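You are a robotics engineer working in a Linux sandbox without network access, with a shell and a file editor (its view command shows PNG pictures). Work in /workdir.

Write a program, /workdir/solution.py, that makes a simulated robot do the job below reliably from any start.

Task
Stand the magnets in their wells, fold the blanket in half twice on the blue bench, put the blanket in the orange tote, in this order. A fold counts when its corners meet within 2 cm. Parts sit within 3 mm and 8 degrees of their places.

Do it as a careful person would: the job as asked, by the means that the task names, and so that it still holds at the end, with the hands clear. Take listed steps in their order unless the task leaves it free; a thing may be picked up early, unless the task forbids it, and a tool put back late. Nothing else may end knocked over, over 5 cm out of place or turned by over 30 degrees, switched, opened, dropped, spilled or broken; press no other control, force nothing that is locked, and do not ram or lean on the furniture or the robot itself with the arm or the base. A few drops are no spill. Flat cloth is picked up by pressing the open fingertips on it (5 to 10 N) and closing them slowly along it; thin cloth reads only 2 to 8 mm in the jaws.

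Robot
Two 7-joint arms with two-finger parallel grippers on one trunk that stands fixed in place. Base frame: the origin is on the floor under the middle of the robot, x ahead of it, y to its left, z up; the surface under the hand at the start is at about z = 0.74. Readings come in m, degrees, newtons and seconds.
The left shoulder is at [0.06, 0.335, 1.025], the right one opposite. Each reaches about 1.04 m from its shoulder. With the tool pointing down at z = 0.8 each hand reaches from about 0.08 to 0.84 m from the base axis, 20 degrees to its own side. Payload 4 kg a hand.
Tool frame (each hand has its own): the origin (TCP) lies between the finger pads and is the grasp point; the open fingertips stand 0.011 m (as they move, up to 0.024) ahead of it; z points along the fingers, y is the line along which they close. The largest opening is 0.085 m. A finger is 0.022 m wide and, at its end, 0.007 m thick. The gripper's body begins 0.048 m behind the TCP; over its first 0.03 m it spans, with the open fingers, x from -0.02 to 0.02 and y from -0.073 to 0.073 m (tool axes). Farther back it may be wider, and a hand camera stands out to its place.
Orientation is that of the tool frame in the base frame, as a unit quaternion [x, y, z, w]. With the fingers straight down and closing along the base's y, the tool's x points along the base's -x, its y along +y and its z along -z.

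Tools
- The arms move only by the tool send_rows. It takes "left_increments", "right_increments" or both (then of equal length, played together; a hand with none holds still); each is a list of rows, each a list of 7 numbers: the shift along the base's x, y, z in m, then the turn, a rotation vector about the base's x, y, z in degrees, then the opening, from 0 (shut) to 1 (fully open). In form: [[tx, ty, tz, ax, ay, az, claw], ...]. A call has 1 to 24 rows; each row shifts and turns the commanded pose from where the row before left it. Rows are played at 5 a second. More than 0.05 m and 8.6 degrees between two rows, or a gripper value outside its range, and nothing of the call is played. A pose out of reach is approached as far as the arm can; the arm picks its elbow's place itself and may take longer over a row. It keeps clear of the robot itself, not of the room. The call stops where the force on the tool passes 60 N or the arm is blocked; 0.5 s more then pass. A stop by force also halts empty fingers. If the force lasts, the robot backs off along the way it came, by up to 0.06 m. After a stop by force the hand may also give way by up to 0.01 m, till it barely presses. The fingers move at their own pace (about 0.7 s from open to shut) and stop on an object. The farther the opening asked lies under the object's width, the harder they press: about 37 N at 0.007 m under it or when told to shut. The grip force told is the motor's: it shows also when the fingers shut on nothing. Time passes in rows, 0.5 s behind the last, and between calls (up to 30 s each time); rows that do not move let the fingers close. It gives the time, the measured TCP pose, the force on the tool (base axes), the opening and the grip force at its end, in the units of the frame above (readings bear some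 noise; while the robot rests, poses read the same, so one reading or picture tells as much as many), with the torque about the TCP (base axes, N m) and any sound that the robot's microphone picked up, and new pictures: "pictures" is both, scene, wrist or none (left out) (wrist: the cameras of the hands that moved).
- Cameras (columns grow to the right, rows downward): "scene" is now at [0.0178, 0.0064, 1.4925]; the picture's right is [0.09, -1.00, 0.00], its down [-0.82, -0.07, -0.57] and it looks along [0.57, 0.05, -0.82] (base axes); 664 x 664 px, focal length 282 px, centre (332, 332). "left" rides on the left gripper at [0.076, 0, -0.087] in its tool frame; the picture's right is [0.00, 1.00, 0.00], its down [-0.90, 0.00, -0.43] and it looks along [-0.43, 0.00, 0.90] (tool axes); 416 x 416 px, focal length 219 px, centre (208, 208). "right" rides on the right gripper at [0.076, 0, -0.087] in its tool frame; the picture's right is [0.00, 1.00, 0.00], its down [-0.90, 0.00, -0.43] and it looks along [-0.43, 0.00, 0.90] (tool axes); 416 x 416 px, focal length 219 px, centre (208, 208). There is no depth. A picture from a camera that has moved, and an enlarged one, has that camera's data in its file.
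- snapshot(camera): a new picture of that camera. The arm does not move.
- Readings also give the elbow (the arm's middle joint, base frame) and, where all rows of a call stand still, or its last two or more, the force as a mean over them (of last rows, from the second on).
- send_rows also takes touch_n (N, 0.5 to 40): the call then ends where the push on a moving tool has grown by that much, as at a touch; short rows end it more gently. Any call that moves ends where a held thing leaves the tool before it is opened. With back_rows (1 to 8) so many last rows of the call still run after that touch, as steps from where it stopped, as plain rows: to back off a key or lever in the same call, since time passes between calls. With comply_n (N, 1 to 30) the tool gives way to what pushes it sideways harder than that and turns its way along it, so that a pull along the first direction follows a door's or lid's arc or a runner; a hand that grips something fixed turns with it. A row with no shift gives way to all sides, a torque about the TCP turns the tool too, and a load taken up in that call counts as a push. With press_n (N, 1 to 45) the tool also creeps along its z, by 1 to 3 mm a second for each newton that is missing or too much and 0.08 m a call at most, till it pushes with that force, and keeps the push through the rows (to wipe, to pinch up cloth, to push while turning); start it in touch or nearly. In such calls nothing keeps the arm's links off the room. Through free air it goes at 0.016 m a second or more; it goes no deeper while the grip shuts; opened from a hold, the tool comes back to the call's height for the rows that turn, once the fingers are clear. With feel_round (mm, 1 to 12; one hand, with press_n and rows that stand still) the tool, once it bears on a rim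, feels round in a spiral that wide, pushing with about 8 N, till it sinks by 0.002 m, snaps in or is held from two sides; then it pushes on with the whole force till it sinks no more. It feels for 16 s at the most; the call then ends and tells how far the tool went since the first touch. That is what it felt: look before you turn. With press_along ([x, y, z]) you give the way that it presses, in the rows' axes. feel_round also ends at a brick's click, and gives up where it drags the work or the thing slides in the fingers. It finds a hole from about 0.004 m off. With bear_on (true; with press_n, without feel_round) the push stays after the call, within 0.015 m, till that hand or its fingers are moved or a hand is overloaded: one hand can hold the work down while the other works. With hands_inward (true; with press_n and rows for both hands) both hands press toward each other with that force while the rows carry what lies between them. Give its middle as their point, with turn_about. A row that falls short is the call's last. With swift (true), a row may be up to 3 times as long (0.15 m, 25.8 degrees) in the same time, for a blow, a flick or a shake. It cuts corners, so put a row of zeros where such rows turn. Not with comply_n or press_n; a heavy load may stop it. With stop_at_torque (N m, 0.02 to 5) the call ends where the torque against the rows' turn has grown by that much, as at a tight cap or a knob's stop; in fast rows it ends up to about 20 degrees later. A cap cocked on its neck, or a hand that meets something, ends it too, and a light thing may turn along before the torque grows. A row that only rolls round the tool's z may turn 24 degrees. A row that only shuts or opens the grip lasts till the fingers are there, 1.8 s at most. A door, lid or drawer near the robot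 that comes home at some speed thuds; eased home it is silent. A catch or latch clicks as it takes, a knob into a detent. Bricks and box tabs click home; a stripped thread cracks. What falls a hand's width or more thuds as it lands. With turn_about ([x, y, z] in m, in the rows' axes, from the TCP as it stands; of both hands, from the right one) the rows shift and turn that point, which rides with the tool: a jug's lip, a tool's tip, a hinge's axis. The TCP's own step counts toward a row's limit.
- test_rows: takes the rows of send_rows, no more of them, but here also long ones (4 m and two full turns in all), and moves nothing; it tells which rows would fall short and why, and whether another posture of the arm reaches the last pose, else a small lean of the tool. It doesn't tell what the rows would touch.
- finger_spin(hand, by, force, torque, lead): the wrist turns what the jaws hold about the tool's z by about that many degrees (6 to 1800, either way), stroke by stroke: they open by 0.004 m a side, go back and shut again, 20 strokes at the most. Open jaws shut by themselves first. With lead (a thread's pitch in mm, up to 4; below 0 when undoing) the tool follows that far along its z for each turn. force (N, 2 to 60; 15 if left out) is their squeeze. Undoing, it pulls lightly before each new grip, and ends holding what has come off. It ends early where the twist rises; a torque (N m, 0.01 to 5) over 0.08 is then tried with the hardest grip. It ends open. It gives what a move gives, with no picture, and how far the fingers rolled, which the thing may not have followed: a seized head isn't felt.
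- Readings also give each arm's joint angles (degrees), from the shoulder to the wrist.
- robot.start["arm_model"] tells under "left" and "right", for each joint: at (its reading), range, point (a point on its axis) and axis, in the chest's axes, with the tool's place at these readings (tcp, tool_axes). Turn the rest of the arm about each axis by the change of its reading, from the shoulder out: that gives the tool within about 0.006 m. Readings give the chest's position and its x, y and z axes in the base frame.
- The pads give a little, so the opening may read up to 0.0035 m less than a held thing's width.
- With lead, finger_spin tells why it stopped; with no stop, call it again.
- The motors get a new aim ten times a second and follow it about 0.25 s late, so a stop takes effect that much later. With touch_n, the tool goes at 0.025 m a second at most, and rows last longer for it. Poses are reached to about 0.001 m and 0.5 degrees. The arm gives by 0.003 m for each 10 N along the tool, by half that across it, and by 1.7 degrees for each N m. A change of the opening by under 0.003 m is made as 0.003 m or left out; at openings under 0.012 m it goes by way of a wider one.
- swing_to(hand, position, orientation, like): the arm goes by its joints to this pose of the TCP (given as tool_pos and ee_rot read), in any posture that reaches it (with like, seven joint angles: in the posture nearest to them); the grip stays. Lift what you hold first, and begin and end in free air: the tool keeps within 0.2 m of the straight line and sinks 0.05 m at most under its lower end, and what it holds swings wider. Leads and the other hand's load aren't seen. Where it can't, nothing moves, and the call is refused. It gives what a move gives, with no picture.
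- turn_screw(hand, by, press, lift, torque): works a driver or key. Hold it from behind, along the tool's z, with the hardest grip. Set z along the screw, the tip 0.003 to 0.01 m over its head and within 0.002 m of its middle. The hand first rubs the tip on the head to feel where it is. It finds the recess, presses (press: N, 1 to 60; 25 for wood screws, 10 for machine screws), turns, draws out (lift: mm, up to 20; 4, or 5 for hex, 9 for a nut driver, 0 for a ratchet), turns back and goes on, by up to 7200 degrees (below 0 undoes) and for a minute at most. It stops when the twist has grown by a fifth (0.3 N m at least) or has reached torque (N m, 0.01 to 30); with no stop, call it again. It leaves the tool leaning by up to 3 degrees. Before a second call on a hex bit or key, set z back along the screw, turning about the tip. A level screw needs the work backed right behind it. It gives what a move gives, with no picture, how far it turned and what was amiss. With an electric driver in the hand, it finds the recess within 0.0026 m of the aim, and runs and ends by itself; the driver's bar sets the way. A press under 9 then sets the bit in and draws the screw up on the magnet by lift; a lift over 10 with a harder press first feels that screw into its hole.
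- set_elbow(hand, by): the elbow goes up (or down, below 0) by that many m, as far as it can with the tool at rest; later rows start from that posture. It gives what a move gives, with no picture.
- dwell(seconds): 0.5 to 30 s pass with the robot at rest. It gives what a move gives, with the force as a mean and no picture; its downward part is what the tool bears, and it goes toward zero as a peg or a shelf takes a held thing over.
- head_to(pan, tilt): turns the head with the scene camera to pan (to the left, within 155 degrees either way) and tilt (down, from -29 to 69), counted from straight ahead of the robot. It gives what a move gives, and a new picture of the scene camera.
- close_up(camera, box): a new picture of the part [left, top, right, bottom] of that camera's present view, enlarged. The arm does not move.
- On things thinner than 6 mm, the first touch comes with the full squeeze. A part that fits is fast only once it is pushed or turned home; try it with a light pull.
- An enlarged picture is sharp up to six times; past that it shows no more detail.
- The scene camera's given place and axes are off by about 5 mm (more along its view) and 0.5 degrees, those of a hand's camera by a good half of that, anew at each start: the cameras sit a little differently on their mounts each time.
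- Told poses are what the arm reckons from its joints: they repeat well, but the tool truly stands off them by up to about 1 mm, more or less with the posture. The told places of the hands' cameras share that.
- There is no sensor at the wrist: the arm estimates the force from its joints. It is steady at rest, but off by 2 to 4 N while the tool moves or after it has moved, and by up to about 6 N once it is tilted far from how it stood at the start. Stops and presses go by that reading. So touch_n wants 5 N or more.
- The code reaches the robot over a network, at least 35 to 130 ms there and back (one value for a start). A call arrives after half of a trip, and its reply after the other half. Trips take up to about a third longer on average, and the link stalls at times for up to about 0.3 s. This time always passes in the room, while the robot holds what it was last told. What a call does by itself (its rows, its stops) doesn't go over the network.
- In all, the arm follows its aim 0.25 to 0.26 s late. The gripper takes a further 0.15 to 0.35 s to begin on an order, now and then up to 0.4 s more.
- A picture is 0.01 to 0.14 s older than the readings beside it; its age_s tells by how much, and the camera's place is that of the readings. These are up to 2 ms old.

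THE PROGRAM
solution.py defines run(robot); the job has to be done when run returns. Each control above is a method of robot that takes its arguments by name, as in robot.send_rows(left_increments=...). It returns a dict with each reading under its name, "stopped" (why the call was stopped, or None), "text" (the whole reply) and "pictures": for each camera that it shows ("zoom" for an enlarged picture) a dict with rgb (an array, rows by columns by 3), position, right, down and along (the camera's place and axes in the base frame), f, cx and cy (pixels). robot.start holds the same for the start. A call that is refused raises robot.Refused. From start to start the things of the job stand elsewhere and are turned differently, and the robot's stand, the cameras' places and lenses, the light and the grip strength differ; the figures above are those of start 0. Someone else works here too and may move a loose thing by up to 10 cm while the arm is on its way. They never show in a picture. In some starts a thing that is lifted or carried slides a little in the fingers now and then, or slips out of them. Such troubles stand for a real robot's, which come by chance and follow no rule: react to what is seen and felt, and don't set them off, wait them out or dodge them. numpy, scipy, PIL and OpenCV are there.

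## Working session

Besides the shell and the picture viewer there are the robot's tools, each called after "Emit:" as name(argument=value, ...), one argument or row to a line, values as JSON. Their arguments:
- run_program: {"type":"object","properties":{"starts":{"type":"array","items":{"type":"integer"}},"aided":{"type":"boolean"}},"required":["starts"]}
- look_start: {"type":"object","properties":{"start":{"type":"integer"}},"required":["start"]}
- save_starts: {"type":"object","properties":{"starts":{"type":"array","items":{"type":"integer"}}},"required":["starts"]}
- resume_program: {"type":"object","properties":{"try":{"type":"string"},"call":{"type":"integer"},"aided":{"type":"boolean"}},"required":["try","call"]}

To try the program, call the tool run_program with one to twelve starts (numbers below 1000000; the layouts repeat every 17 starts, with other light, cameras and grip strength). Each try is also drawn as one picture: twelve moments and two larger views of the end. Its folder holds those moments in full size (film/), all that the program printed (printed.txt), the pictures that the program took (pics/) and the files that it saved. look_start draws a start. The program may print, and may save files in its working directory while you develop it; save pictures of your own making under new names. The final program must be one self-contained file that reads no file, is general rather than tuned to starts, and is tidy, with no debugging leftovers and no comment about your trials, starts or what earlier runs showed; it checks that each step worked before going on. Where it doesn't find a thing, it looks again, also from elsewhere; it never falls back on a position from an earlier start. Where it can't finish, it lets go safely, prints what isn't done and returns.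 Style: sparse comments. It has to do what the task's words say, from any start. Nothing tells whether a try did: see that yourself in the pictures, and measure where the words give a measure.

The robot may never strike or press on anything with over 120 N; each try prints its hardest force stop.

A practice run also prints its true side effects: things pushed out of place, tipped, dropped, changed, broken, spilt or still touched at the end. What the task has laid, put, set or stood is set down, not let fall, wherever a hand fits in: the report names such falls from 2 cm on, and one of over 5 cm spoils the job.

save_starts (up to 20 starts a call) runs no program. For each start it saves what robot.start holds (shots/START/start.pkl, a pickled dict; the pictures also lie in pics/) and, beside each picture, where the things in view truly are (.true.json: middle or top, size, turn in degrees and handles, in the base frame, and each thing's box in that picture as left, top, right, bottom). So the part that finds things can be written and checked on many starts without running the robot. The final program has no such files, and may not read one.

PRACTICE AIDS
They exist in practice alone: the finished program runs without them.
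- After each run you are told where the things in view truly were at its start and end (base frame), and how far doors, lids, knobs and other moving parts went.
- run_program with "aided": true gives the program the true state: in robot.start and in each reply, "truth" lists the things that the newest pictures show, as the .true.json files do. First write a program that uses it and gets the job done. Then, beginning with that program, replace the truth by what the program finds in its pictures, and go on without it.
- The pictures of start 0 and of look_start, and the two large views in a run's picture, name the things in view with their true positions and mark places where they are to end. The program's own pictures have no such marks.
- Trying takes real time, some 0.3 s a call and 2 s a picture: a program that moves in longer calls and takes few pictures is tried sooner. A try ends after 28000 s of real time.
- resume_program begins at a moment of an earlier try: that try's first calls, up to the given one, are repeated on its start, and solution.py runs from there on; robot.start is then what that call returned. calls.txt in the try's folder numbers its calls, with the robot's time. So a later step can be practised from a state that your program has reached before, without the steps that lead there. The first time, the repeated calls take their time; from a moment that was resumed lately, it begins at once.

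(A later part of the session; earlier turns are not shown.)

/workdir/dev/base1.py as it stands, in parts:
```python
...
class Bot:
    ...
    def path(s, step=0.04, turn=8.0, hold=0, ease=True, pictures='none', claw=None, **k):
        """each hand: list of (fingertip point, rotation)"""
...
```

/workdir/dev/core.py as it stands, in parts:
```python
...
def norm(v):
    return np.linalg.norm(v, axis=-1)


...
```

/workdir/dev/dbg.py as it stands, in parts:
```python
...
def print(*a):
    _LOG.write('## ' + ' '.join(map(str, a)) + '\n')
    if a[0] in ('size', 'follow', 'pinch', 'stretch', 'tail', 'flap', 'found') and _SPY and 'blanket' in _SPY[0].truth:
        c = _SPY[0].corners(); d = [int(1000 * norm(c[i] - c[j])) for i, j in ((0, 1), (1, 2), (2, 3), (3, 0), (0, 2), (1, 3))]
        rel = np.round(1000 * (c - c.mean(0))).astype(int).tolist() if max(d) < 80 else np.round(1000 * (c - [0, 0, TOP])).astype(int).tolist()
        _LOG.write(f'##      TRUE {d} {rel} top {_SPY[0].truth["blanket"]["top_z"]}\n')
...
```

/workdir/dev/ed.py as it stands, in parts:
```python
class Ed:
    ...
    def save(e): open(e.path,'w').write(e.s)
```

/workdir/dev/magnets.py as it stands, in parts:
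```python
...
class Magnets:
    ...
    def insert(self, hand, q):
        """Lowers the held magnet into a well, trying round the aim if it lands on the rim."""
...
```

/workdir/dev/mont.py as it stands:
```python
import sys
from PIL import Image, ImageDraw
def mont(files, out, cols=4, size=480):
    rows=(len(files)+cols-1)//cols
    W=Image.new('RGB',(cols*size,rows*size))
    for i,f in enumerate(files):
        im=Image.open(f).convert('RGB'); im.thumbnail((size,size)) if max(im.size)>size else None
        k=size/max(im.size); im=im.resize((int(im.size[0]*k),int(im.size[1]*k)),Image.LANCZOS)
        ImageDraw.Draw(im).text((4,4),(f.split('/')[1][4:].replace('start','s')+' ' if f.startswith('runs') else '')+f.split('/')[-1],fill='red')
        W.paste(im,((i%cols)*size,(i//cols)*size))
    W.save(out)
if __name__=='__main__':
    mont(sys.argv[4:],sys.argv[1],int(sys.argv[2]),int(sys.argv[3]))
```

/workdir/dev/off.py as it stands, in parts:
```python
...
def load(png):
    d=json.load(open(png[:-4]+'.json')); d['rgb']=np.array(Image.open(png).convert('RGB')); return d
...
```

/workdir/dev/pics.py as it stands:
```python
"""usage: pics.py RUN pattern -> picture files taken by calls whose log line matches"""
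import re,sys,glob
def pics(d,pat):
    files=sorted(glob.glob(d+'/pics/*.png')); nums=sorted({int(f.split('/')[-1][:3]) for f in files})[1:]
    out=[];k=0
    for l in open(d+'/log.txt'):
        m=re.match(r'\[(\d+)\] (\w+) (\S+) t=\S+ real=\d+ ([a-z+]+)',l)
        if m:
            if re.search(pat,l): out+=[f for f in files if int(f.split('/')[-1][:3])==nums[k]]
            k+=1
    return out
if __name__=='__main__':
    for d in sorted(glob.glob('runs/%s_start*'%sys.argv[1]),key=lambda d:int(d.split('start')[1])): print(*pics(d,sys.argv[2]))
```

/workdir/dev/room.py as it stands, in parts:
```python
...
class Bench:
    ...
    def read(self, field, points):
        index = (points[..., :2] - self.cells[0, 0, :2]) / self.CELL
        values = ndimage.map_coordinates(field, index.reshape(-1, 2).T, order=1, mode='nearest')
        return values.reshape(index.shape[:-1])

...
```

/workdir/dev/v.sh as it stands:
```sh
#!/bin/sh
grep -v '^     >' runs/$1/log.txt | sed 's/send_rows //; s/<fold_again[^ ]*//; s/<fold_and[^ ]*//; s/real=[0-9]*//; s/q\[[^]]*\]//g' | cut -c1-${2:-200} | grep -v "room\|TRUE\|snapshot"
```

```bash
cd /workdir && for s in 69 80; do awk '/STAGE flat/{p=1} /STAGE half/{p=0} p' runs/082_start$s/log.txt | grep -v '^     >' | grep -v 'TRUE\|snapshot' | sed 's/send_rows //; s/<fold_and[^ ]*//; s/real=[0-9]*//; s/q\[[^]]*\]//g; s/F\[[^]]*\]//g' | cut -c1-190; done; python3 - <<'E'
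import sys
sys.path.insert(0,'dev')
from pics import pics
from mont import mont
fs=[]
for s in (69,80):
    d=f'runs/082_start{s}'
    fs+=pics(d,'inspect<find')[-1:]+[f for f in pics(d,'overlook<inspect<find') if 'left' in f][-1:]+pics(d,'refine')[:2]+pics(d,'inspect<measure')[:2]
print(fs)
mont(fs,'v/a.png',6,320)
E
```

```text
## STAGE flat 290.1
[124] reach<refine<fold_once t=293.7  right+left | l [0.6781 0.2707 0.94  ]  gap 0.0853 g0.1  | r [ 0.5849 -0.0123  0.9392]  gap 0.0853 g0.1 
## shift left [0.0006 0.0007 0.0055] [0.9879 1.     0.9737]
## refine left 2.6
## refine right -6.3
## half [1.1, 0.3, 0.2, 0.0, 0.9, 0.5, 0.0, 0.9]
[125] gather<fold_once t=298.4   | l [0.6775 0.2713 0.7438]  gap 0.0421 g0.1  | r [ 0.5819 -0.0139  0.7445]  gap 0.0421 g0.1 
[126] gather<fold_once t=299.8   | l [0.678  0.2715 0.7395]  gap 0.0424 g1.0  | r [ 0.5821 -0.0136  0.7402]  gap 0.0424 g0.9 
[127] gather<fold_once t=302.2   | l [0.6786 0.2712 0.7416]  gap 0.0109 g0.5  | r [ 0.5828 -0.0128  0.7425]  gap 0.0109 g0.7 
     c [[0.366, 0.033, 0.741], [0.476, 0.365, 0.741], [0.898, 0.229, 0.743], [0.774, -0.084, 0.741]] open 0.93 top 0.761
## pinch [(0.0109, 8.2), (0.0109, 7.9)]
[128] lift<take_along<fold_once t=303.8   | l [0.6785 0.2712 0.7415]  gap 0.0031 g2.9  | r [ 0.582  -0.0134  0.7423]  gap 0.0031 g3.7 
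     c [[0.37, 0.031, 0.741], [0.482, 0.364, 0.741], [0.894, 0.229, 0.743], [0.768, -0.084, 0.741]] open 0.91 top 0.765
## lifted [(0.0031, 2.9), (0.0031, 3.7)]
[129] lift<take_along<fold_once t=304.8   | l [0.6768 0.2706 0.763 ]  gap 0.0029 g2.1  | r [ 0.581  -0.0137  0.7619]  gap 0.0029 g3.1 
     c [[0.37, 0.031, 0.741], [0.482, 0.364, 0.741], [0.89, 0.23, 0.744], [0.767, -0.083, 0.741]] open 0.91 top 0.779
## lifted [(0.0029, 2.1), (0.0029, 3.1)]
[130] follow<take_along<fold_once t=309.8   | l [0.2775 0.355  1.0274]  gap 0.0029 g2.0  | r [0.2751 0.055  1.027 ]  gap 0.0029 g2.8 
     c [[0.254, 0.034, 0.809], [0.273, 0.381, 0.811], [0.286, 0.385, 0.809], [0.259, 0.053, 0.822]] open 0.07 top 1.044
## follow [0.0029, 0.0029]
[131] follow<take_along<fold_once t=315.2   | l [0.5932 0.3525 0.7541]  gap 0.0029 g2.3  | r [0.5925 0.0526 0.7556]  gap 0.0029 g3.0 
     c [[0.377, 0.03, 0.741], [0.38, 0.383, 0.747], [0.381, 0.389, 0.745], [0.391, 0.05, 0.743]] open 0.48 top 0.771
## follow [0.0029, 0.0029]
[132] grip<sweep_off<fold_once t=316.4   | l [0.594  0.3524 0.7539]  gap 0.026 g0.1  | r [0.5923 0.0527 0.7553]  gap 0.026 g0.0 
     c [[0.377, 0.03, 0.741], [0.381, 0.383, 0.747], [0.381, 0.389, 0.745], [0.391, 0.051, 0.743]] open 0.5 top 0.763
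## room 0.17181812692812387
[133] sweep_off<fold_once t=318.9   | l [0.6235 0.352  0.8346]  gap 0.026 g0.0  | r [0.6219 0.0527 0.8356]  gap 0.026 g0.1 
## STAGE flat 376.8
[155] reach<refine<fold_once t=381.7  right+left | l [0.6453 0.3305 0.9393]  gap 0.0851 g0.0  | r [0.5674 0.0417 0.9387]  gap 0.0851 g0.0 
## refine left 6.2
## refine right 5.8
## half [1.3, 0.3, 0.3, 0.0, 0.9, 0.6, 0.0, 0.5]
[156] gather<fold_once t=386.7   | l [0.6506 0.3289 0.7438]  gap 0.0425 g0.0  | r [0.5727 0.0383 0.7467]  gap 0.042 g0.0 
[157] gather<fold_once t=388.1   | l [0.6517 0.3289 0.7396]  gap 0.0425 g1.5  | r [0.5736 0.0388 0.7422]  gap 0.0425 g1.5 
     c [[0.335, 0.078, 0.745], [0.426, 0.418, 0.742], [0.878, 0.292, 0.741], [0.736, -0.026, 0.741]] open 0.95 top 0.774
[158] gather<fold_once t=396.1   | l [0.6532 0.3288 0.7418]  gap 0.0117 g0.0  | r [0.5739 0.0401 0.7444]  gap 0.0117 g0.8 
     c [[0.349, 0.074, 0.745], [0.445, 0.416, 0.742], [0.869, 0.305, 0.741], [0.77, -0.019, 0.741]] open 0.95 top 0.758
## pinch [(0.0117, 7.9), (0.0117, 8.2)]
[159] lift<take_along<fold_once t=397.6   | l [0.6527 0.3293 0.7414]  gap 0.0029 g5.7  | r [0.5739 0.0395 0.7443]  gap 0.0029 g5.6 
     c [[0.356, 0.07, 0.746], [0.449, 0.412, 0.742], [0.866, 0.302, 0.741], [0.767, -0.019, 0.741]] open 0.93 top 0.758
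## lifted [(0.0029, 5.7), (0.0029, 5.6)]
[160] lift<take_along<fold_once t=398.6   | l [0.6509 0.3291 0.7609]  gap 0.0029 g5.8  | r [0.5725 0.0375 0.7637]  gap 0.0029 g4.9 
     c [[0.358, 0.069, 0.746], [0.45, 0.41, 0.742], [0.864, 0.3, 0.741], [0.763, -0.021, 0.741]] open 0.92 top 0.776
## lifted [(0.0029, 5.8), (0.0029, 4.9)]
[161] follow<take_along<fold_once t=403.9   | l [0.2616 0.3307 1.0575]  gap 0.0029 g5.3  | r [0.2655 0.0317 1.0577]  gap 0.0029 g4.8 
     c [[0.254, 0.005, 0.834], [0.252, 0.358, 0.84], [0.253, 0.357, 0.837], [0.256, 0.017, 0.845]] open 0.07 top 1.07
## follow [0.0029, 0.0029]
[162] follow<take_along<fold_once t=409.2   | l [0.5875 0.3334 0.756 ]  gap 0.0029 g5.4  | r [0.5902 0.0352 0.7557]  gap 0.0029 g5.8 
     c [[0.376, 0.004, 0.757], [0.371, 0.357, 0.746], [0.371, 0.356, 0.744], [0.386, 0.015, 0.752]] open 0.5 top 0.771
[163] follow<take_along<fold_once t=410.2   | l [0.609  0.3337 0.755 ]  gap 0.0029 g4.9  | r [0.6131 0.0353 0.7549]  gap 0.0029 g5.0 
     c [[0.398, 0.004, 0.757], [0.393, 0.357, 0.746], [0.393, 0.356, 0.744], [0.408, 0.015, 0.753]] open 0.5 top 0.77
## follow [0.0029, 0.0029]
[164] grip<sweep_off<fold_once t=411.6   | l [0.6097 0.3333 0.755 ]  gap 0.0255 g0.1  | r [0.6129 0.0353 0.7551]  gap 0.0255 g0.0 
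     c [[0.398, 0.004, 0.757], [0.394, 0.357, 0.746], [0.393, 0.356, 0.744], [0.408, 0.015, 0.753]] open 0.52 top 0.757
## room 0.17109809480735594
[165] sweep_off<fold_once t=413.9   | l [0.639  0.3336 0.8354]  gap 0.0255 g0.0  | r [0.6427 0.0357 0.8352]  gap 0.0255 g0.0 
['runs/082_start69/pics/155_right.png', 'runs/082_start69/pics/155_left.png', 'runs/082_start69/pics/156_left.png', 'runs/082_start69/pics/156_right.png', 'runs/082_start80/pics/189_right.png', 'runs/082_start80/pics/189_left.png', 'runs/082_start80/pics/190_left.png', 'runs/082_start80/pics/190_right.png']
```

View /workdir/v/a.png

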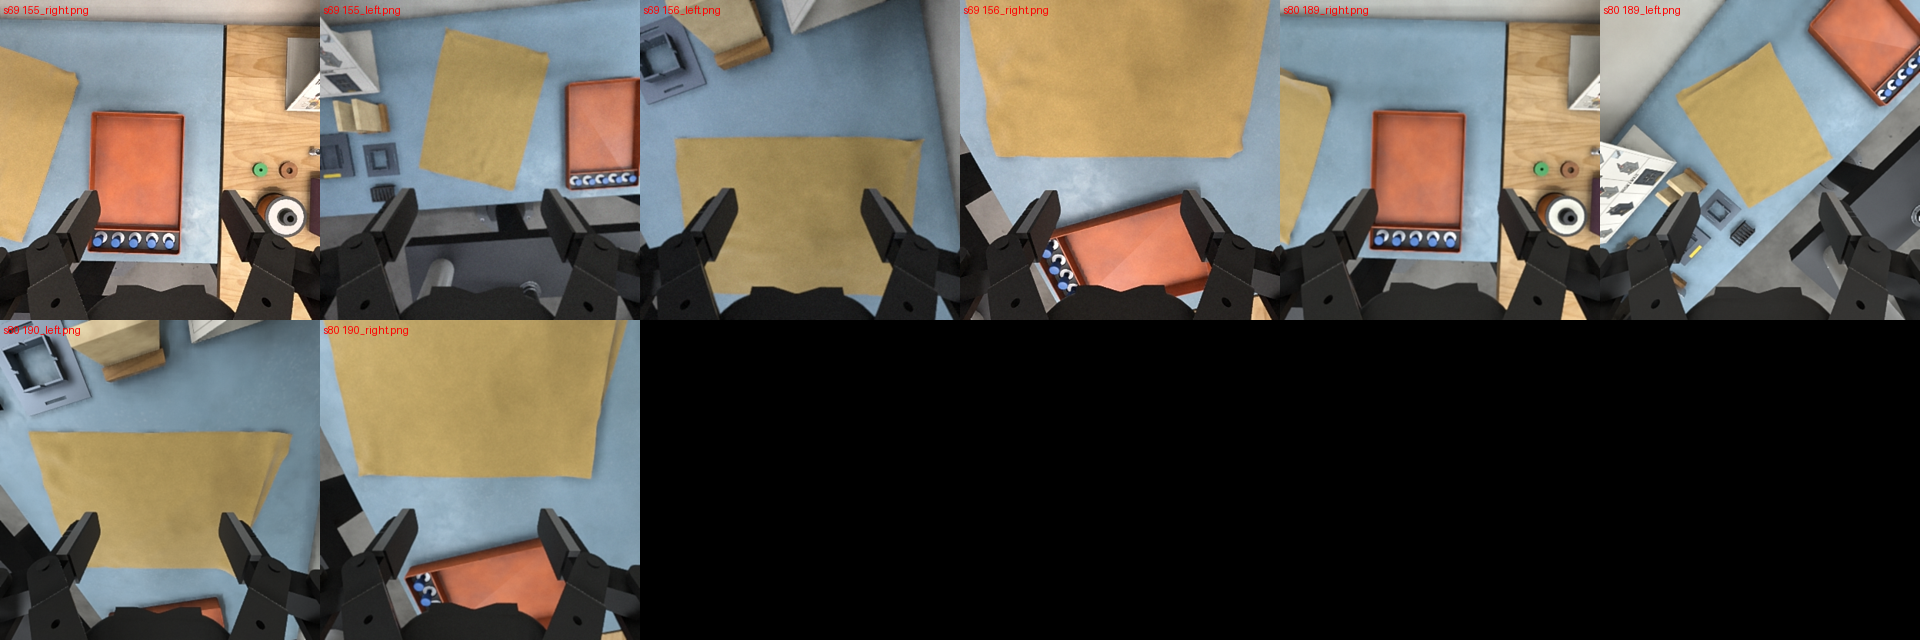

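```bash
cd /workdir && python3 - <<'E'
import sys,json,glob,re
sys.path.insert(0,'dev')
import numpy as np
from PIL import Image, ImageDraw
def crops(d, ci, t0, t1, maxn=16):
    files=sorted(glob.glob(d+'/pics/*.png')); nums=sorted({int(f.split('/')[-1][:3]) for f in files})[1:]
    k=0; L=open(d+'/log.txt').read().split('\n'); c=None; out=[]; t=0
    for i,l in enumerate(L):
        if l.startswith('     c '): c=np.array(eval(l[7:l.index(']]')+2]))
        m=re.match(r'\[(\d+)\] (\w+) (\S+) t=(\S+) real=\d+ ([a-z+]+)',l)
        if m:
            if m[4]!='None': t=float(m[4])
            cc=c
            for l2 in L[i+1:i+12]:
                if l2.startswith('['): break
                if l2.startswith('     c '): cc=np.array(eval(l2[7:l2.index(']]')+2]))
            if t0<t<t1:
                for f in files:
                    if int(f.split('/')[-1][:3])==nums[k]:
                        try: J=json.load(open(f[:-4]+'.json'))
                        except: continue
                        if 'position' not in J: continue
                        A=np.array([J['right'],J['down'],J['along']]); p=A@(cc[ci]-J['position'])
                        if p[2]<0.05: continue
                        u,v=J['cx']+J['f']*p[0]/p[2],J['cy']+J['f']*p[1]/p[2]; r=J['f']*0.05/p[2]
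                        im=Image.open(f)
                        if r>18 and 0<u<im.size[0] and 0<v<im.size[1]:
                            x=im.convert('RGB').crop((int(u-r),int(v-r),int(u+r),int(v+r))).resize((220,220),Image.BICUBIC)
                            D=ImageDraw.Draw(x); D.text((2,2),f'{d[-2:]} c{ci} t{t} z{cc[ci][2]}',fill='red'); D.ellipse((108,108,112,112),outline='red'); out.append(x)
            k+=1
    return out[-maxn:]
ims=crops('runs/082_start69',3,200,420)+crops('runs/082_start80',0,300,510)+crops('runs/067_start43',0,100,400,8)+crops('runs/067_start43',1,100,400,8)
W=Image.new('RGB',(8*220,220*((len(ims)+7)//8)))
for i,x in enumerate(ims): W.paste(x,(i%8*220,i//8*220))
W.save('v/a.png'); print(len(ims))
E
```

```text
45
```

View /workdir/v/a.png

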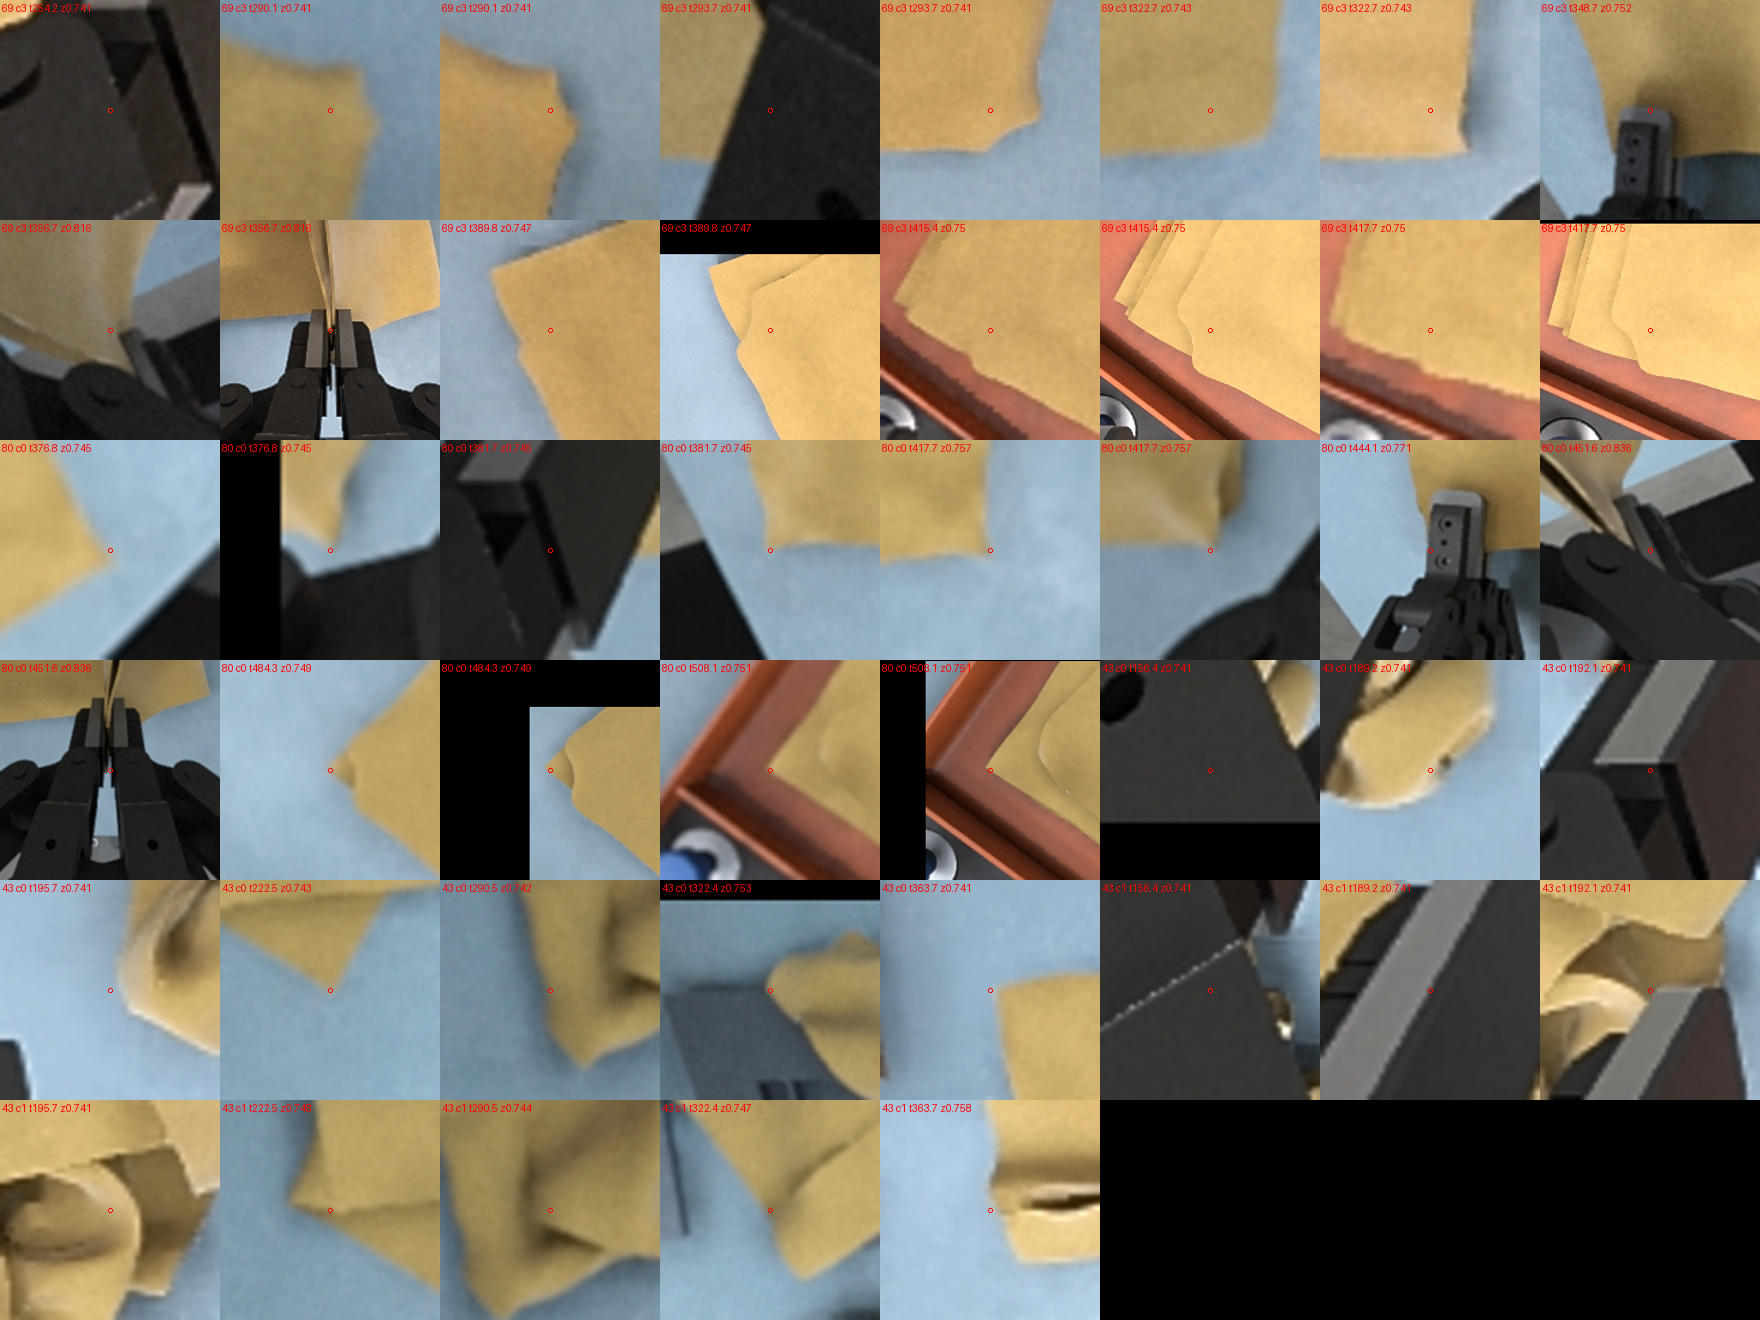

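```bash
cd /workdir && python3 - <<'E'
import sys,re,glob
import numpy as np
n=0
for d in sorted(glob.glob('runs/0[3-8]*_start*')):
    try: L=open(d+'/log.txt').read().split('\n')
    except: continue
    for i,l in enumerate(L):
        if l.startswith('## STAGE half'):
            cs=[x for x in L[:i] if x.startswith('     c ')]
            if not cs: continue
            c=cs[-1]
            c=np.array(eval(c[7:c.index(']]')+2]))
            a=(c[1]+c[2]-c[0]-c[3]); a[2]=0; a/=np.linalg.norm(a); b=np.cross(a,[0,0,1]); A=np.array([b,a,[0,0,1]])
            mm=lambda x:np.round(1000*x).astype(int).tolist()
            st=[x.split()[2] for x in L[:i] if x.startswith('## STAGE')]
            print(d[5:], 'c01',mm(np.linalg.norm(c[0]-c[1])),'c23',mm(np.linalg.norm(c[2]-c[3])),'3-0',mm(A@(c[3]-c[0])),'2-1',mm(A@(c[2]-c[1])),'z',mm(c[:,2]-0.74),''.join(s[0] for s in st))
E
```

```text
067_start39 c01 355 c23 356 3-0 [0, 5, 2] 2-1 [-1, 6, 0] z [1, 1, 1, 3] mrsf
067_start43 c01 348 c23 355 3-0 [-1, 2, -3] 2-1 [7, 10, -20] z [4, 21, 1, 1] mrsssf
067_start46 c01 356 c23 357 3-0 [1, 6, -2] 2-1 [0, 7, -1] z [3, 3, 2, 1] mrsf
067_start48 c01 356 c23 356 3-0 [4, 5, 0] 2-1 [8, 5, 3] z [5, 2, 5, 5] mrsf
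068_start53 c01 357 c23 354 3-0 [4, 9, 0] 2-1 [1, 6, 0] z [1, 1, 1, 1] rsf
068_start56 c01 354 c23 355 3-0 [0, 5, 2] 2-1 [4, 6, 2] z [1, 2, 4, 3] rsf
068_start58 c01 351 c23 356 3-0 [1, -3, -8] 2-1 [5, 2, -14] z [9, 15, 1, 1] rssssf
068_start60 c01 353 c23 352 3-0 [-1, 4, -2] 2-1 [0, 3, -2] z [3, 6, 4, 1] rssssf
068_start63 c01 351 c23 357 3-0 [2, 3, -2] 2-1 [-1, 9, -2] z [3, 3, 1, 1] rsf
068_start66 c01 354 c23 356 3-0 [2, 2, 2] 2-1 [3, 4, 5] z [4, 1, 6, 6] rsf
082_start69 c01 353 c23 338 3-0 [14, 21, 2] 2-1 [0, 6, -2] z [1, 7, 5, 3] mrsf
082_start70 c01 351 c23 351 3-0 [1, 1, -2] 2-1 [0, 1, -2] z [3, 5, 3, 1] mrsssssf
082_start71 c01 356 c23 353 3-0 [0, 2, 2] 2-1 [1, -1, 14] z [1, 1, 15, 3] mrssf
082_start73 c01 355 c23 356 3-0 [1, 3, 2] 2-1 [2, 4, 1] z [1, 1, 2, 3] mrssf
082_start75 c01 357 c23 357 3-0 [0, 4, 10] 2-1 [0, 4, 2] z [1, 1, 3, 11] mrsrssf
082_start77 c01 353 c23 353 3-0 [2, 5, 8] 2-1 [-2, 5, 0] z [1, 3, 3, 9] mrsf
082_start80 c01 353 c23 341 3-0 [10, 11, -4] 2-1 [-1, -1, -2] z [17, 6, 4, 13] mrsssf
082_start82 c01 352 c23 354 3-0 [3, 4, 1] 2-1 [7, 6, 2] z [1, 3, 5, 2] mrsf
082_start83 c01 354 c23 349 3-0 [3, 11, 14] 2-1 [-5, 6, 7] z [1, 1, 8, 15] mrrsssrf
```

```bash
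cd /workdir && python3 - <<'E'
import re,glob,collections
rows=[]
for d in sorted(glob.glob('runs/0[5-8]*_start*')):
    try: L=open(d+'/log.txt').read().split('\n')
    except: continue
    idx=[i for i,l in enumerate(L) if l.startswith('## lifted')]
    for a,b in zip(idx,idx[1:]):
        if b-a<8 and 'gather' not in ''.join(L[a:b]):
            v0,v1=eval(L[a][10:]),eval(L[b][10:])
            call=[l for l in L[a:b] if l.startswith('[')]
            who=call[0].split()[2] if call else ''
            kind='spread' if 'spread' in who else 'fold' if 'fold_once' in who else 'tail' if 'tail' in who else 'flap' if 'take_flap' in who else 'any' if 'take_any' in who else None
            if not kind: continue
            nxt=[]
            for l in L[b+1:]:
                if l.startswith('[') and (' grip<' in l or 'gather' in l): break
                nxt.append(l)
            slip=any('left the tool' in l for l in nxt) or any('slipped' in l for l in nxt)
            k=min(range(len(v1)),key=lambda i:v1[i][0])
            rows.append((v1[k][0],v0[k][0],v1[k][1],kind,slip,d[5:]))
rows.sort()
for r in rows:
    if r[0]<0.0026 or r[4]: print(r)
print(len(rows), collections.Counter(r[3] for r in rows))
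E
g(){ grep -n -B$3 "$2" runs/082_start$1/log.txt | cut -d- -f2- | grep -v '^     > \(  \|pict\)' | grep -v 'snapshot\|^     c' | sed 's/send_rows //; s/real=[0-9]*//; s/<fold_and[^ ]*//' | cut -c1-230; echo; }; g 71 'setback a hand did not' 7; g 77 'setback a hand did not' 7;  g 73 'setback missed' 9; g 84 'setback \(a hand\|missed\|the magnet sl\)' 9
```

```text
(0.0014, 0.0014, 0.0, 'spread', True, '082_start74')
(0.0016, 0.0041, 27.6, 'flap', False, '082_start77')
(0.002, 0.002, 27.7, 'flap', False, '082_start73')
(0.002, 0.002, 35.3, 'spread', False, '082_start83')
(0.002, 0.002, 37.7, 'spread', False, '082_start70')
(0.002, 0.002, 43.1, 'spread', False, '082_start80')
(0.002, 0.0035, 3.6, 'spread', True, '082_start68')
(0.0023, 0.0023, 5.5, 'flap', False, '082_start69')
(0.0023, 0.0023, 9.9, 'tail', False, '082_start68')
(0.0023, 0.0023, 13.4, 'fold', False, '082_start82')
(0.0023, 0.0031, 4.6, 'tail', True, '082_start68')
(0.0023, 0.0032, 4.6, 'spread', False, '082_start75')
(0.0023, 0.0067, 3.0, 'spread', False, '082_start75')
(0.0024, 0.002, 42.9, 'flap', False, '082_start80')
(0.0024, 0.0024, 5.9, 'fold', False, '082_start70')
(0.0024, 0.0024, 8.1, 'spread', False, '082_start80')
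(0.0024, 0.0024, 9.8, 'spread', False, '082_start73')
(0.0024, 0.0024, 11.1, 'flap', False, '082_start83')
(0.0024, 0.0024, 11.8, 'flap', False, '082_start83')
(0.0024, 0.0024, 28.2, 'tail', False, '082_start73')
(0.0024, 0.0028, 5.9, 'tail', False, '082_start83')
(0.0024, 0.0028, 12.4, 'fold', False, '082_start83')
(0.0024, 0.0029, 37.6, 'spread', False, '082_start70')
(0.0024, 0.0035, 28.0, 'spread', False, '082_start77')
(0.0024, 0.0044, 38.1, 'spread', False, '082_start70')
(0.0025, 0.0025, 7.1, 'tail', False, '082_start71')
(0.0025, 0.0025, 16.6, 'spread', False, '082_start71')
(0.0025, 0.0025, 21.9, 'flap', False, '082_start71')
(0.0025, 0.0027, 9.3, 'any', False, '082_start71')
(0.0025, 0.0027, 12.7, 'spread', False, '082_start71')
(0.0025, 0.0029, 8.5, 'flap', False, '082_start74')
98 Counter({'spread': 26, 'tail': 25, 'any': 20, 'flap': 18, 'fold': 9})
## knob [ 0.4709 -0.3332  0.769 ] 0.010882569250684168 0.9927685317617787 well [ 0.4738 -0.1187  0.751 ]
[25] grasp<move<stand t=54.1   | r [ 0.4709 -0.3329  0.7854] F[-0.6, 0.2, 1.4] gap 0.036 g0.1 q[ -3  34  -3 111   3  35  -3]
[26] grasp<move<stand t=55.8   | r [ 0.4707 -0.3332  0.7585] F[0.5, -0.7, 0.1] gap 0.036 g0.1 q[ -3  37  -3 113   3  30  -2]
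[27] grip<grasp<move<stand t=57.2   | r [ 0.4707 -0.3332  0.7586] F[0.5, -0.8, 0.2] gap 0.0215 g34.5 q[ -3  37  -3 113   3  30  -2]
## miss [ 0.0002  0.     -0.0006] 0.0215
[28] carry<bring<insert<move<stand t=58.9   | r [ 0.4728 -0.2335  0.8054] F[-1.2, -1.3, 0.4] gap 0.0 g27.5 q[ 11  32  -3 108   3  40 -15]
     > stopped in row 7 (right hand): the held thing left the tool; the commanded pose is now the measured one
48:## setback a hand did not get to its place

## knob [ 0.5139 -0.6823  0.769 ] 0.011228539841590066 0.9835697123528611 well [ 0.3244 -0.5123  0.751 ]
[38] grasp<move<stand t=83.7   | r [ 0.5117 -0.682   0.7863] F[0.8, 0.3, 1.4] gap 0.0365 g0.0 q[-31  57   2  61  10  73  43]
[39] grasp<move<stand t=85.5   | r [ 0.5113 -0.6836  0.7586] F[3.3, 1.2, 1.8] gap 0.0365 g0.0 q[-31  59   2  63  10  69  42]
[40] grip<grasp<move<stand t=86.9   | r [ 0.5114 -0.6836  0.7589] F[3.0, 0.9, 2.3] gap 0.0216 g27.6 q[-31  59   2  63  10  69  42]
## miss [-0.0003  0.0007 -0.0006] 0.0216
[41] carry<bring<insert<move<stand t=88.2   | r [ 0.4732 -0.6494  0.8061] F[1.6, 1.8, -0.2] gap 0.0 g20.1 q[-30  49   2  75  10  67  39]
     > stopped in row 5 (right hand): the held thing left the tool; the commanded pose is now the measured one
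70:## setback a hand did not get to its place
-
## knob [ 0.7818 -0.6405  0.769 ] 0.010976420561663544 0.9966780082894297 well [ 0.3233 -0.6006  0.751 ]
[76] grasp<move<stand t=156.4   | r [ 0.7852 -0.6424  0.7865] F[1.3, -0.7, 1.7] gap 0.0359 g0.0 q[-16  65  20  45 -19  52   0]
[77] grasp<move<stand t=158.2   | r [ 0.7856 -0.6427  0.7593] F[1.5, -0.9, -0.4] gap 0.0359 g0.2 q[-16  67  19  47 -20  48   1]
[78] grip<grasp<move<stand t=159.4   | r [ 0.7855 -0.6426  0.7591] F[1.3, -0.5, -0.3] gap 0.0216 g27.6 q[-16  67  19  47 -20  48   1]
## miss [-0.0005  0.0002 -0.0004] 0.0216
[79] carry<bring<insert<move<stand t=161.6   | r [ 0.6261 -0.6277  0.8057] F[2.0, -0.8, 0.1] gap 0.0 g22.6 q[-24  44  10  88 -21  30  26]
     > stopped in row 8 (right hand): the held thing left the tool; the commanded pose is now the measured one
135:## setback a hand did not get to its place

## plan (0.05235466816907071, 'right', -10, 344.5962371826172, -0.40376281738280717)
[36] reach<move<stand t=76.2   | r [ 0.3318 -0.2619  0.8546] F[0.7, -1.0, -1.6] gap 0.0853 g0.0 q[ 10  18  -1 122  -2  50 -10]
[37] view_from<move<stand t=77.9  right | r [ 0.3319 -0.2622  0.8153] F[1.3, -1.3, 0.1] gap 0.0364 g0.0 q[ 10  24  -1 124  -2  42 -10]
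[38] view_from<move<stand t=80.3  right | r [ 0.3889 -0.4149  0.8147] F[-0.3, -0.8, 0.1] gap 0.0364 g0.0 q[-11  29   6 113  -4  48   3]
## knob [ 0.4777 -0.4348  0.769 ] 0.01102229850690374 0.9927656616039741 well [ 0.4244 -0.2629  0.751 ]
[39] grasp<move<stand t=82.1   | r [ 0.4755 -0.4334  0.7859] F[-0.8, -1.0, 1.2] gap 0.0364 g0.1 q[-11  40   6  97  -5  53   3]
[40] grasp<move<stand t=83.8   | r [ 0.476  -0.4339  0.759 ] F[0.5, -2.0, 1.0] gap 0.0364 g0.0 q[-10  43   6  98  -4  48   3]
[41] grip<grasp<move<stand t=85.2   | r [ 0.4761 -0.4339  0.7591] F[0.5, -2.0, 0.9] gap 0.0 g22.9 q[-10  43   6  98  -4  48   3]
## miss [-0.0002 -0.0003 -0.001 ] 0.0
70:## setback missed the magnet

## plan (0.16998983086596867, 'right', -15, 15.103023700416092, 0.10302370041609166)
[36] reach<move<stand t=76.1   | r [ 0.2884 -0.2652  0.8544] F[1.3, 0.7, 1.4] gap 0.0852 g0.0 q[  1  19 -12 124   0  52 -14]
[37] view_from<move<stand t=77.8  right | r [ 0.2887 -0.2654  0.8154] F[0.2, 0.3, 0.6] gap 0.036 g0.1 q[  3  24 -11 127   2  45 -16]
[38] view_from<move<stand t=80.8  right | r [ 0.5284 -0.4543  0.8144] F[0.0, 0.6, -1.0] gap 0.036 g0.0 q[-15  47  -9  78  13  70  18]
## knob [ 0.6075 -0.4294  0.769 ] 0.011039508967022568 0.9803248447199227 well [ 0.3742 -0.2618  0.751 ]
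[39] grasp<move<stand t=82.5   | r [ 0.6046 -0.4303  0.7862] F[1.0, 0.8, 0.7] gap 0.0355 g0.0 q[-11  58  -8  60  12  77  16]
[40] grasp<move<stand t=84.3   | r [ 0.6048 -0.4303  0.7586] F[-2.0, 1.1, 0.3] gap 0.036 g0.0 q[-10  60  -8  61  12  74  16]
[41] grip<grasp<move<stand t=85.6   | r [ 0.6047 -0.4303  0.7585] F[-2.0, 1.2, 0.3] gap 0.0 g30.2 q[-10  60  -8  61  12  74  16]
## miss [ 0.0001  0.0002 -0.0001] 0.0
70:## setback missed the magnet
-
[47] view_from<move<stand t=96.2  right | r [ 0.2891 -0.2648  0.8149] F[-0.3, 1.3, 0.1] gap 0.0367 g0.1 q[ -3  25 -19 127   6  44 -20]
[48] view_from<move<stand t=100.6  right | r [ 0.7192 -0.3364  0.815 ] F[-1.7, -1.3, -0.4] gap 0.0367 g0.1 q[ -6  57   6  55 -22  68 -87]
## knob [ 0.6979 -0.4173  0.769 ] 0.011273336448099004 0.9696065755576251 well [ 0.374  -0.2615  0.751 ]
[49] grasp<move<stand t=102.5   | r [ 0.6984 -0.4145  0.7863] F[-2.5, -1.4, 0.1] gap 0.0367 g0.1 q[-13  58   6  58 -22  66 -80]
[50] grasp<move<stand t=104.3   | r [ 0.6994 -0.415   0.7586] F[-1.9, 1.7, -2.4] gap 0.0367 g0.1 q[-13  60   6  60 -23  62 -78]
[51] grip<grasp<move<stand t=105.4   | r [ 0.6983 -0.4148  0.7585] F[-1.6, 1.2, -2.4] gap 0.0219 g37.9 q[-13  60   6  60 -23  62 -78]
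## miss [ 0.0004  0.0002 -0.0001] 0.0219
[52] carry<bring<insert<move<stand t=108.5   | r [ 0.5121 -0.3269  0.8049] F[0.5, -1.1, -1.0] gap 0.0 g30.0 q[-11  42  -7  90  -6  60 -36]
     > stopped in row 12 (right hand): the held thing left the tool; the commanded pose is now the measured one
90:## setback a hand did not get to its place
-
## room 0.3493607957627473
[67] rise<set_upright<move<stand t=135.5   | r [ 0.5376 -0.2078  0.8005] F[-1.7, 0.6, -3.3] gap 0.0405 g0.0 q[ -5  44 -32  94  28  51  37]
[68] view_from<set_upright<move<stand t=137.5  right | r [ 0.5162 -0.2807  0.8146] F[-1.0, -0.4, -1.2] gap 0.0405 g0.1 q[-15  39 -33 100  28  49  45]
[69] grasp<set_upright<move<stand t=139.5   | r [ 0.5358 -0.2095  0.7773] F[0.1, 0.0, 0.2] gap 0.0405 g0.0 q[ 16  54 -21  79  37  73  28]
[70] grasp<set_upright<move<stand t=141.2   | r [ 0.5351 -0.2096  0.7503] F[-1.8, -0.5, 1.5] gap 0.0399 g0.0 q[ 16  56 -20  80  38  70  27]
[71] grip<grasp<set_upright<move<stand t=142.4   | r [ 0.5351 -0.2097  0.7503] F[-1.7, -0.5, 1.7] gap 0.0216 g37.9 q[ 16  56 -20  80  38  70  27]
## miss [ 0.0001  0.0002 -0.0003] 0.0216
[72] carry<bring<set_upright<move<stand t=144.2   | r [ 0.5358 -0.2095  0.8166] F[1.4, -0.2, -2.3] gap 0.0 g29.3 q[  2  44 -29  88  31  61  35]
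     > stopped in row 6 (right hand): the held thing left the tool; the commanded pose is now the measured one
123:## setback the magnet slipped out
```

```bash
cd /workdir && sed -n '90,175p' runs/082_start84/log.txt | grep -v '^     > \(  \|pict\)' | grep -v 'snapshot\|^     c\|room' | sed 's/send_rows //; s/real=[0-9]*//; s/q\[[^]]*\]//g' | cut -c1-250; python3 - <<'E'
import sys
sys.path.insert(0,'dev')
from pics import pics
from mont import mont
d='runs/082_start84'
fs=pics(d,'view_from<')
print(len(fs))
mont(fs[7:17],'v/a.png',5,380)
E
```

```text
## setback a hand did not get to its place
[53] grip<move<stand t=109.7   | r [ 0.5122 -0.3269  0.8049] F[0.5, -1.2, -1.1] gap 0.0308 g0.1 
[54] rise<move<stand t=110.4   | r [ 0.5121 -0.327   0.8207] F[-0.8, 0.6, -1.4] gap 0.0308 g0.0 
[55] reach<view_at<overlook<survey_tote<survey t=114.0  right | r [ 0.4904 -0.2902  1.1316] F[-2.4, -2.7, -5.0] gap 0.0852 g0.0 
## tote [ 0.521  -0.2654  0.74  ] -0.1359634399414027 0.3445485234260559 0.2286701500415802 True
[56] close_up enlarge<survey<stand t=None  zoom
     > 4.52 times; it has an f, cx and cy of its own
## survey 2 3 3 [7, 5]
## plan (0.18938433608507732, 'right', -15, -0.1359634399414027, -0.1359634399414027)
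[57] reach<move<stand t=117.0   | r [ 0.2883 -0.3532  0.8547] F[-1.3, 1.0, -1.6] gap 0.0852 g0.1 
[58] view_from<move<stand t=118.6  right | r [ 0.289  -0.3531  0.8155] F[0.3, 0.0, -2.7] gap 0.0316 g0.0 
[59] view_from<move<stand t=121.0  right | r [ 0.4266 -0.2795  0.814 ] F[-0.8, -0.8, -0.5] gap 0.0316 g0.1 
## knob [ 0.5124 -0.2768  0.773 ] 0.0102323439379553 0.7349578652740597 well [ 0.3734 -0.3497  0.751 ]
## upright 0.21719226746364473 [ 0.5101 -0.2767  0.755 ] [0.4872 0.8733 0.    ] [ 0.512  -0.2732  0.748  60.8407  0.      0.    ] [ 0.5367 -0.2075  0.748  74.864   0.      0.    ]
[60] grasp<set_upright<move<stand t=124.0   | r [ 0.5117 -0.2734  0.7764] F[-1.9, 0.6, -1.6] gap 0.0405 g0.0 
[61] grasp<set_upright<move<stand t=125.7   | r [ 0.5123 -0.2734  0.748 ] F[-0.6, 1.0, -3.0] gap 0.0405 g0.1 
[62] grip<grasp<set_upright<move<stand t=126.9   | r [ 0.5123 -0.2733  0.7482] F[-0.7, 1.1, -2.6] gap 0.0216 g37.7 
## miss [-0.0002  0.0001 -0.0002] 0.0216
[63] carry<bring<set_upright<move<stand t=128.8   | r [ 0.5371 -0.2073  0.791 ] F[-1.8, -1.1, -1.7] gap 0.0216 g37.9 
[64] carry<bring<set_upright<move<stand t=131.0   | r [ 0.5371 -0.2072  0.7564] F[-0.7, 0.7, -1.5] gap 0.0216 g37.8 
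[65] carry<lower<set_upright<move<stand t=132.8   | r [ 0.5375 -0.2072  0.7484] F[0.1, 1.0, -1.0] gap 0.0216 g37.5 
     > stopped in row 6 (right hand): the force on the tool changed by as much as was asked; the commanded pose now lies on the row's line, as far along as the tool got
[66] grip<set_upright<move<stand t=134.0   | r [ 0.5375 -0.2072  0.7484] F[0.5, 1.0, -1.6] gap 0.0405 g0.1 
[67] rise<set_upright<move<stand t=135.5   | r [ 0.5376 -0.2078  0.8005] F[-1.7, 0.6, -3.3] gap 0.0405 g0.0 
[68] view_from<set_upright<move<stand t=137.5  right | r [ 0.5162 -0.2807  0.8146] F[-1.0, -0.4, -1.2] gap 0.0405 g0.1 
[69] grasp<set_upright<move<stand t=139.5   | r [ 0.5358 -0.2095  0.7773] F[0.1, 0.0, 0.2] gap 0.0405 g0.0 
[70] grasp<set_upright<move<stand t=141.2   | r [ 0.5351 -0.2096  0.7503] F[-1.8, -0.5, 1.5] gap 0.0399 g0.0 
[71] grip<grasp<set_upright<move<stand t=142.4   | r [ 0.5351 -0.2097  0.7503] F[-1.7, -0.5, 1.7] gap 0.0216 g37.9 
## miss [ 0.0001  0.0002 -0.0003] 0.0216
[72] carry<bring<set_upright<move<stand t=144.2   | r [ 0.5358 -0.2095  0.8166] F[1.4, -0.2, -2.3] gap 0.0 g29.3 
     > stopped in row 6 (right hand): the held thing left the tool; the commanded pose is now the measured one
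## setback the magnet slipped out
[73] grip<move<stand t=145.5   | r [ 0.5355 -0.2091  0.8168] F[1.1, -0.2, -2.0] gap 0.0308 g0.0 
[74] reach<view_at<overlook<survey_tote<survey t=148.3  right | r [ 0.4896 -0.2901  1.1327] F[-0.3, -0.8, -2.5] gap 0.0848 g0.0 
## tote [ 0.521  -0.2653  0.74  ] 0.0700345709919965 0.34416934847831726 0.22822821140289307 True
[75] close_up enlarge<survey<stand t=None  zoom
     > 4.52 times; it has an f, cx and cy of its own
## survey 2 3 3 [6, 4]
## plan (1.4021342385700533, 'right', 0, 90.070034570992, 270.070034570992)
[76] reach<move<stand t=153.2   | r [ 0.373  -0.2776  0.8543] F[-1.6, 0.2, -0.9] gap 0.0848 g0.1 
[77] view_from<move<stand t=154.8  right | r [ 0.3733 -0.2771  0.8151] F[-1.0, -0.1, -1.3] gap 0.0313 g0.0 
[78] view_from<move<stand t=160.2   | r [ 0.5009 -0.2455  0.8158] F[-0.6, -0.8, -0.9] gap 0.0313 g0.0 
[79] view_from<move<stand t=161.8  right | r [ 0.5114 -0.243   0.8152] F[-0.5, 1.5, -2.8] gap 0.0313 g0.2 
## knob [ 0.511  -0.1647  0.773 ] 0.010295827115046337 0.7668953087191155 well [ 0.3743 -0.351   0.751 ]
## upright 0.31670903641015663 [ 0.5114 -0.1646  0.755 ] [-0.4363  0.8998  0.    ] [  0.5096  -0.161    0.748  115.8704   0.       0.    ] [ 0.5365 -0.2073  0.748  75.07    0.      0.    ]
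[80] grasp<set_upright<move<stand t=163.8   | r [ 0.5093 -0.1606  0.7763] F[-0.5, 0.4, 0.1] gap 0.0399 g0.0 
[81] grasp<set_upright<move<stand t=165.1   | r [ 0.5104 -0.1608  0.7707] F[0.3, 1.1, 0.5] gap 0.0399 g0.1 
     > stopped in row 4 (right hand): the force on the tool changed by as much as was asked; the commanded pose now lies on the row's line, as far along as the tool got
## setback something is in the way of the fingers
[82] grip<move<stand t=165.9   | r [ 0.5104 -0.1611  0.7708] F[0.5, 1.3, 0.2] gap 0.0399 g0.1 
[83] rise<move<stand t=167.4   | r [ 0.5099 -0.161   0.8195] F[0.1, -0.1, -1.8] gap 0.0399 g0.0 
[84] rise<reach<view_at<overlook<survey_tote t=169.1   | r [ 0.5094 -0.1617  0.8796] F[-1.8, -1.0, -0.7] gap 0.0852 g0.0 
[85] reach<view_at<overlook<survey_tote<survey t=169.9   | l [0.5572 0.2825 1.0598] F[0.1, -0.2, -5.6] gap 0.0852 g0.0 
[86] swing_to swing<reach<view_at<overlook<survey_tote t=173.6   | r [ 0.497  -0.578   1.0602] F[-1.4, -0.2, -4.1] gap 0.0852 g0.1 
[87] reach<view_at<overlook<survey_tote<survey t=176.9  right | r [ 0.49   -0.2893  1.1318] F[0.8, -1.4, -0.1] gap 0.0852 g0.1 
## tote [ 0.5207 -0.2656  0.74  ] 0.11069379001856205 0.3452986180782318 0.22833487391471863 True
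[88] close_up enlarge<survey<stand t=None  zoom
     > 4.57 times; it has an f, cx and cy of its own
## survey 2 3 3 [6, 3]
## plan (1.4692565932681203, 'right', 0, 90.11069379001856, 270.11069379001856)
[89] reach<move<stand t=181.8   | r [ 0.373  -0.2776  0.8545] F[0.7, -0.4, 1.1] gap 0.0852 g0.1 
[90] view_from<move<stand t=182.9  right | r [ 0.3719 -0.2779  0.8146] F[-0.3, 1.3, -1.2] gap 0.0313 g0.0 
[91] view_from<move<stand t=188.3   | r [ 0.4963 -0.2458  0.8145] F[-1.6, -1.2, 1.0] gap 0.0313 g0.0 
[92] view_from<move<stand t=190.1  right | r [ 0.5119 -0.2418  0.8146] F[-0.8, -0.1, -1.4] gap 0.0313 g0.1 
## knob [ 0.5112 -0.1645  0.773 ] 0.010310182238205984 0.7707975157378185 well [ 0.3743 -0.3512  0.751 ]
## upright 0.31819730654625333 [ 0.5114 -0.1645  0.755 ] [-0.4423  0.8968 -0.    ] [  0.5096  -0.1609   0.748  116.2539   0.       0.    ] [ 0.5361 -0.2076  0.748  75.1107  0.      0.    ]
[93] grasp<set_upright<move<stand t=192.2   | r [ 0.5092 -0.1602  0.7764] F[0.0, -0.7, 2.0] gap 0.0399 g0.0 
[94] grasp<set_upright<move<stand t=193.6   | r [ 0.5107 -0.1606  0.7704] F[-1.9, -0.6, -1.1] gap 0.0399 g0.5 
     > stopped in row 4 (right hand): the force on the tool changed by as much as was asked; the commanded pose now lies on the row's line, as far along as the tool got
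## setback something is in the way of the fingers
[95] grip<move<stand t=194.3   | r [ 0.5102 -0.1608  0.7705] F[-0.1, 0.3, 0.0] gap 0.0405 g1.7 
[96] rise<move<stand t=195.9   | r [ 0.5098 -0.1617  0.8196] F[-0.9, -1.1, -0.6] gap 0.0399 g0.0 
[97] rise<reach<view_at<overlook<survey_tote t=197.5   | r [ 0.5098 -0.1611  0.8803] F[-1.7, -0.6, -0.8] gap 0.0852 g0.1 
[98] reach<view_at<overlook<survey_tote<survey t=198.3   | l [0.5572 0.2825 1.0598] F[0.1, 2.3, -4.5] gap 0.0852 g0.0 
[99] swing_to swing<reach<view_at<overlook<survey_tote t=202.2   | r [ 0.4967 -0.5775  1.0599] F[-0.5, -0.6, -2.6] gap 0.0852 g0.0 
[100] reach<view_at<overlook<survey_tote<survey t=205.3  right | r [ 0.4899 -0.2903  1.1316] F[-2.4, -0.8, -1.6] gap 0.0852 g0.0 
## tote [ 0.5205 -0.2654  0.74  ] -0.05691528320312145 0.3450411260128021 0.22811171412467957 True
[101] close_up enlarge<survey<stand t=None  zoom
     > 4.57 times; it has an f, cx and cy of its own
## survey 2 3 3 [7, 4]
41
```

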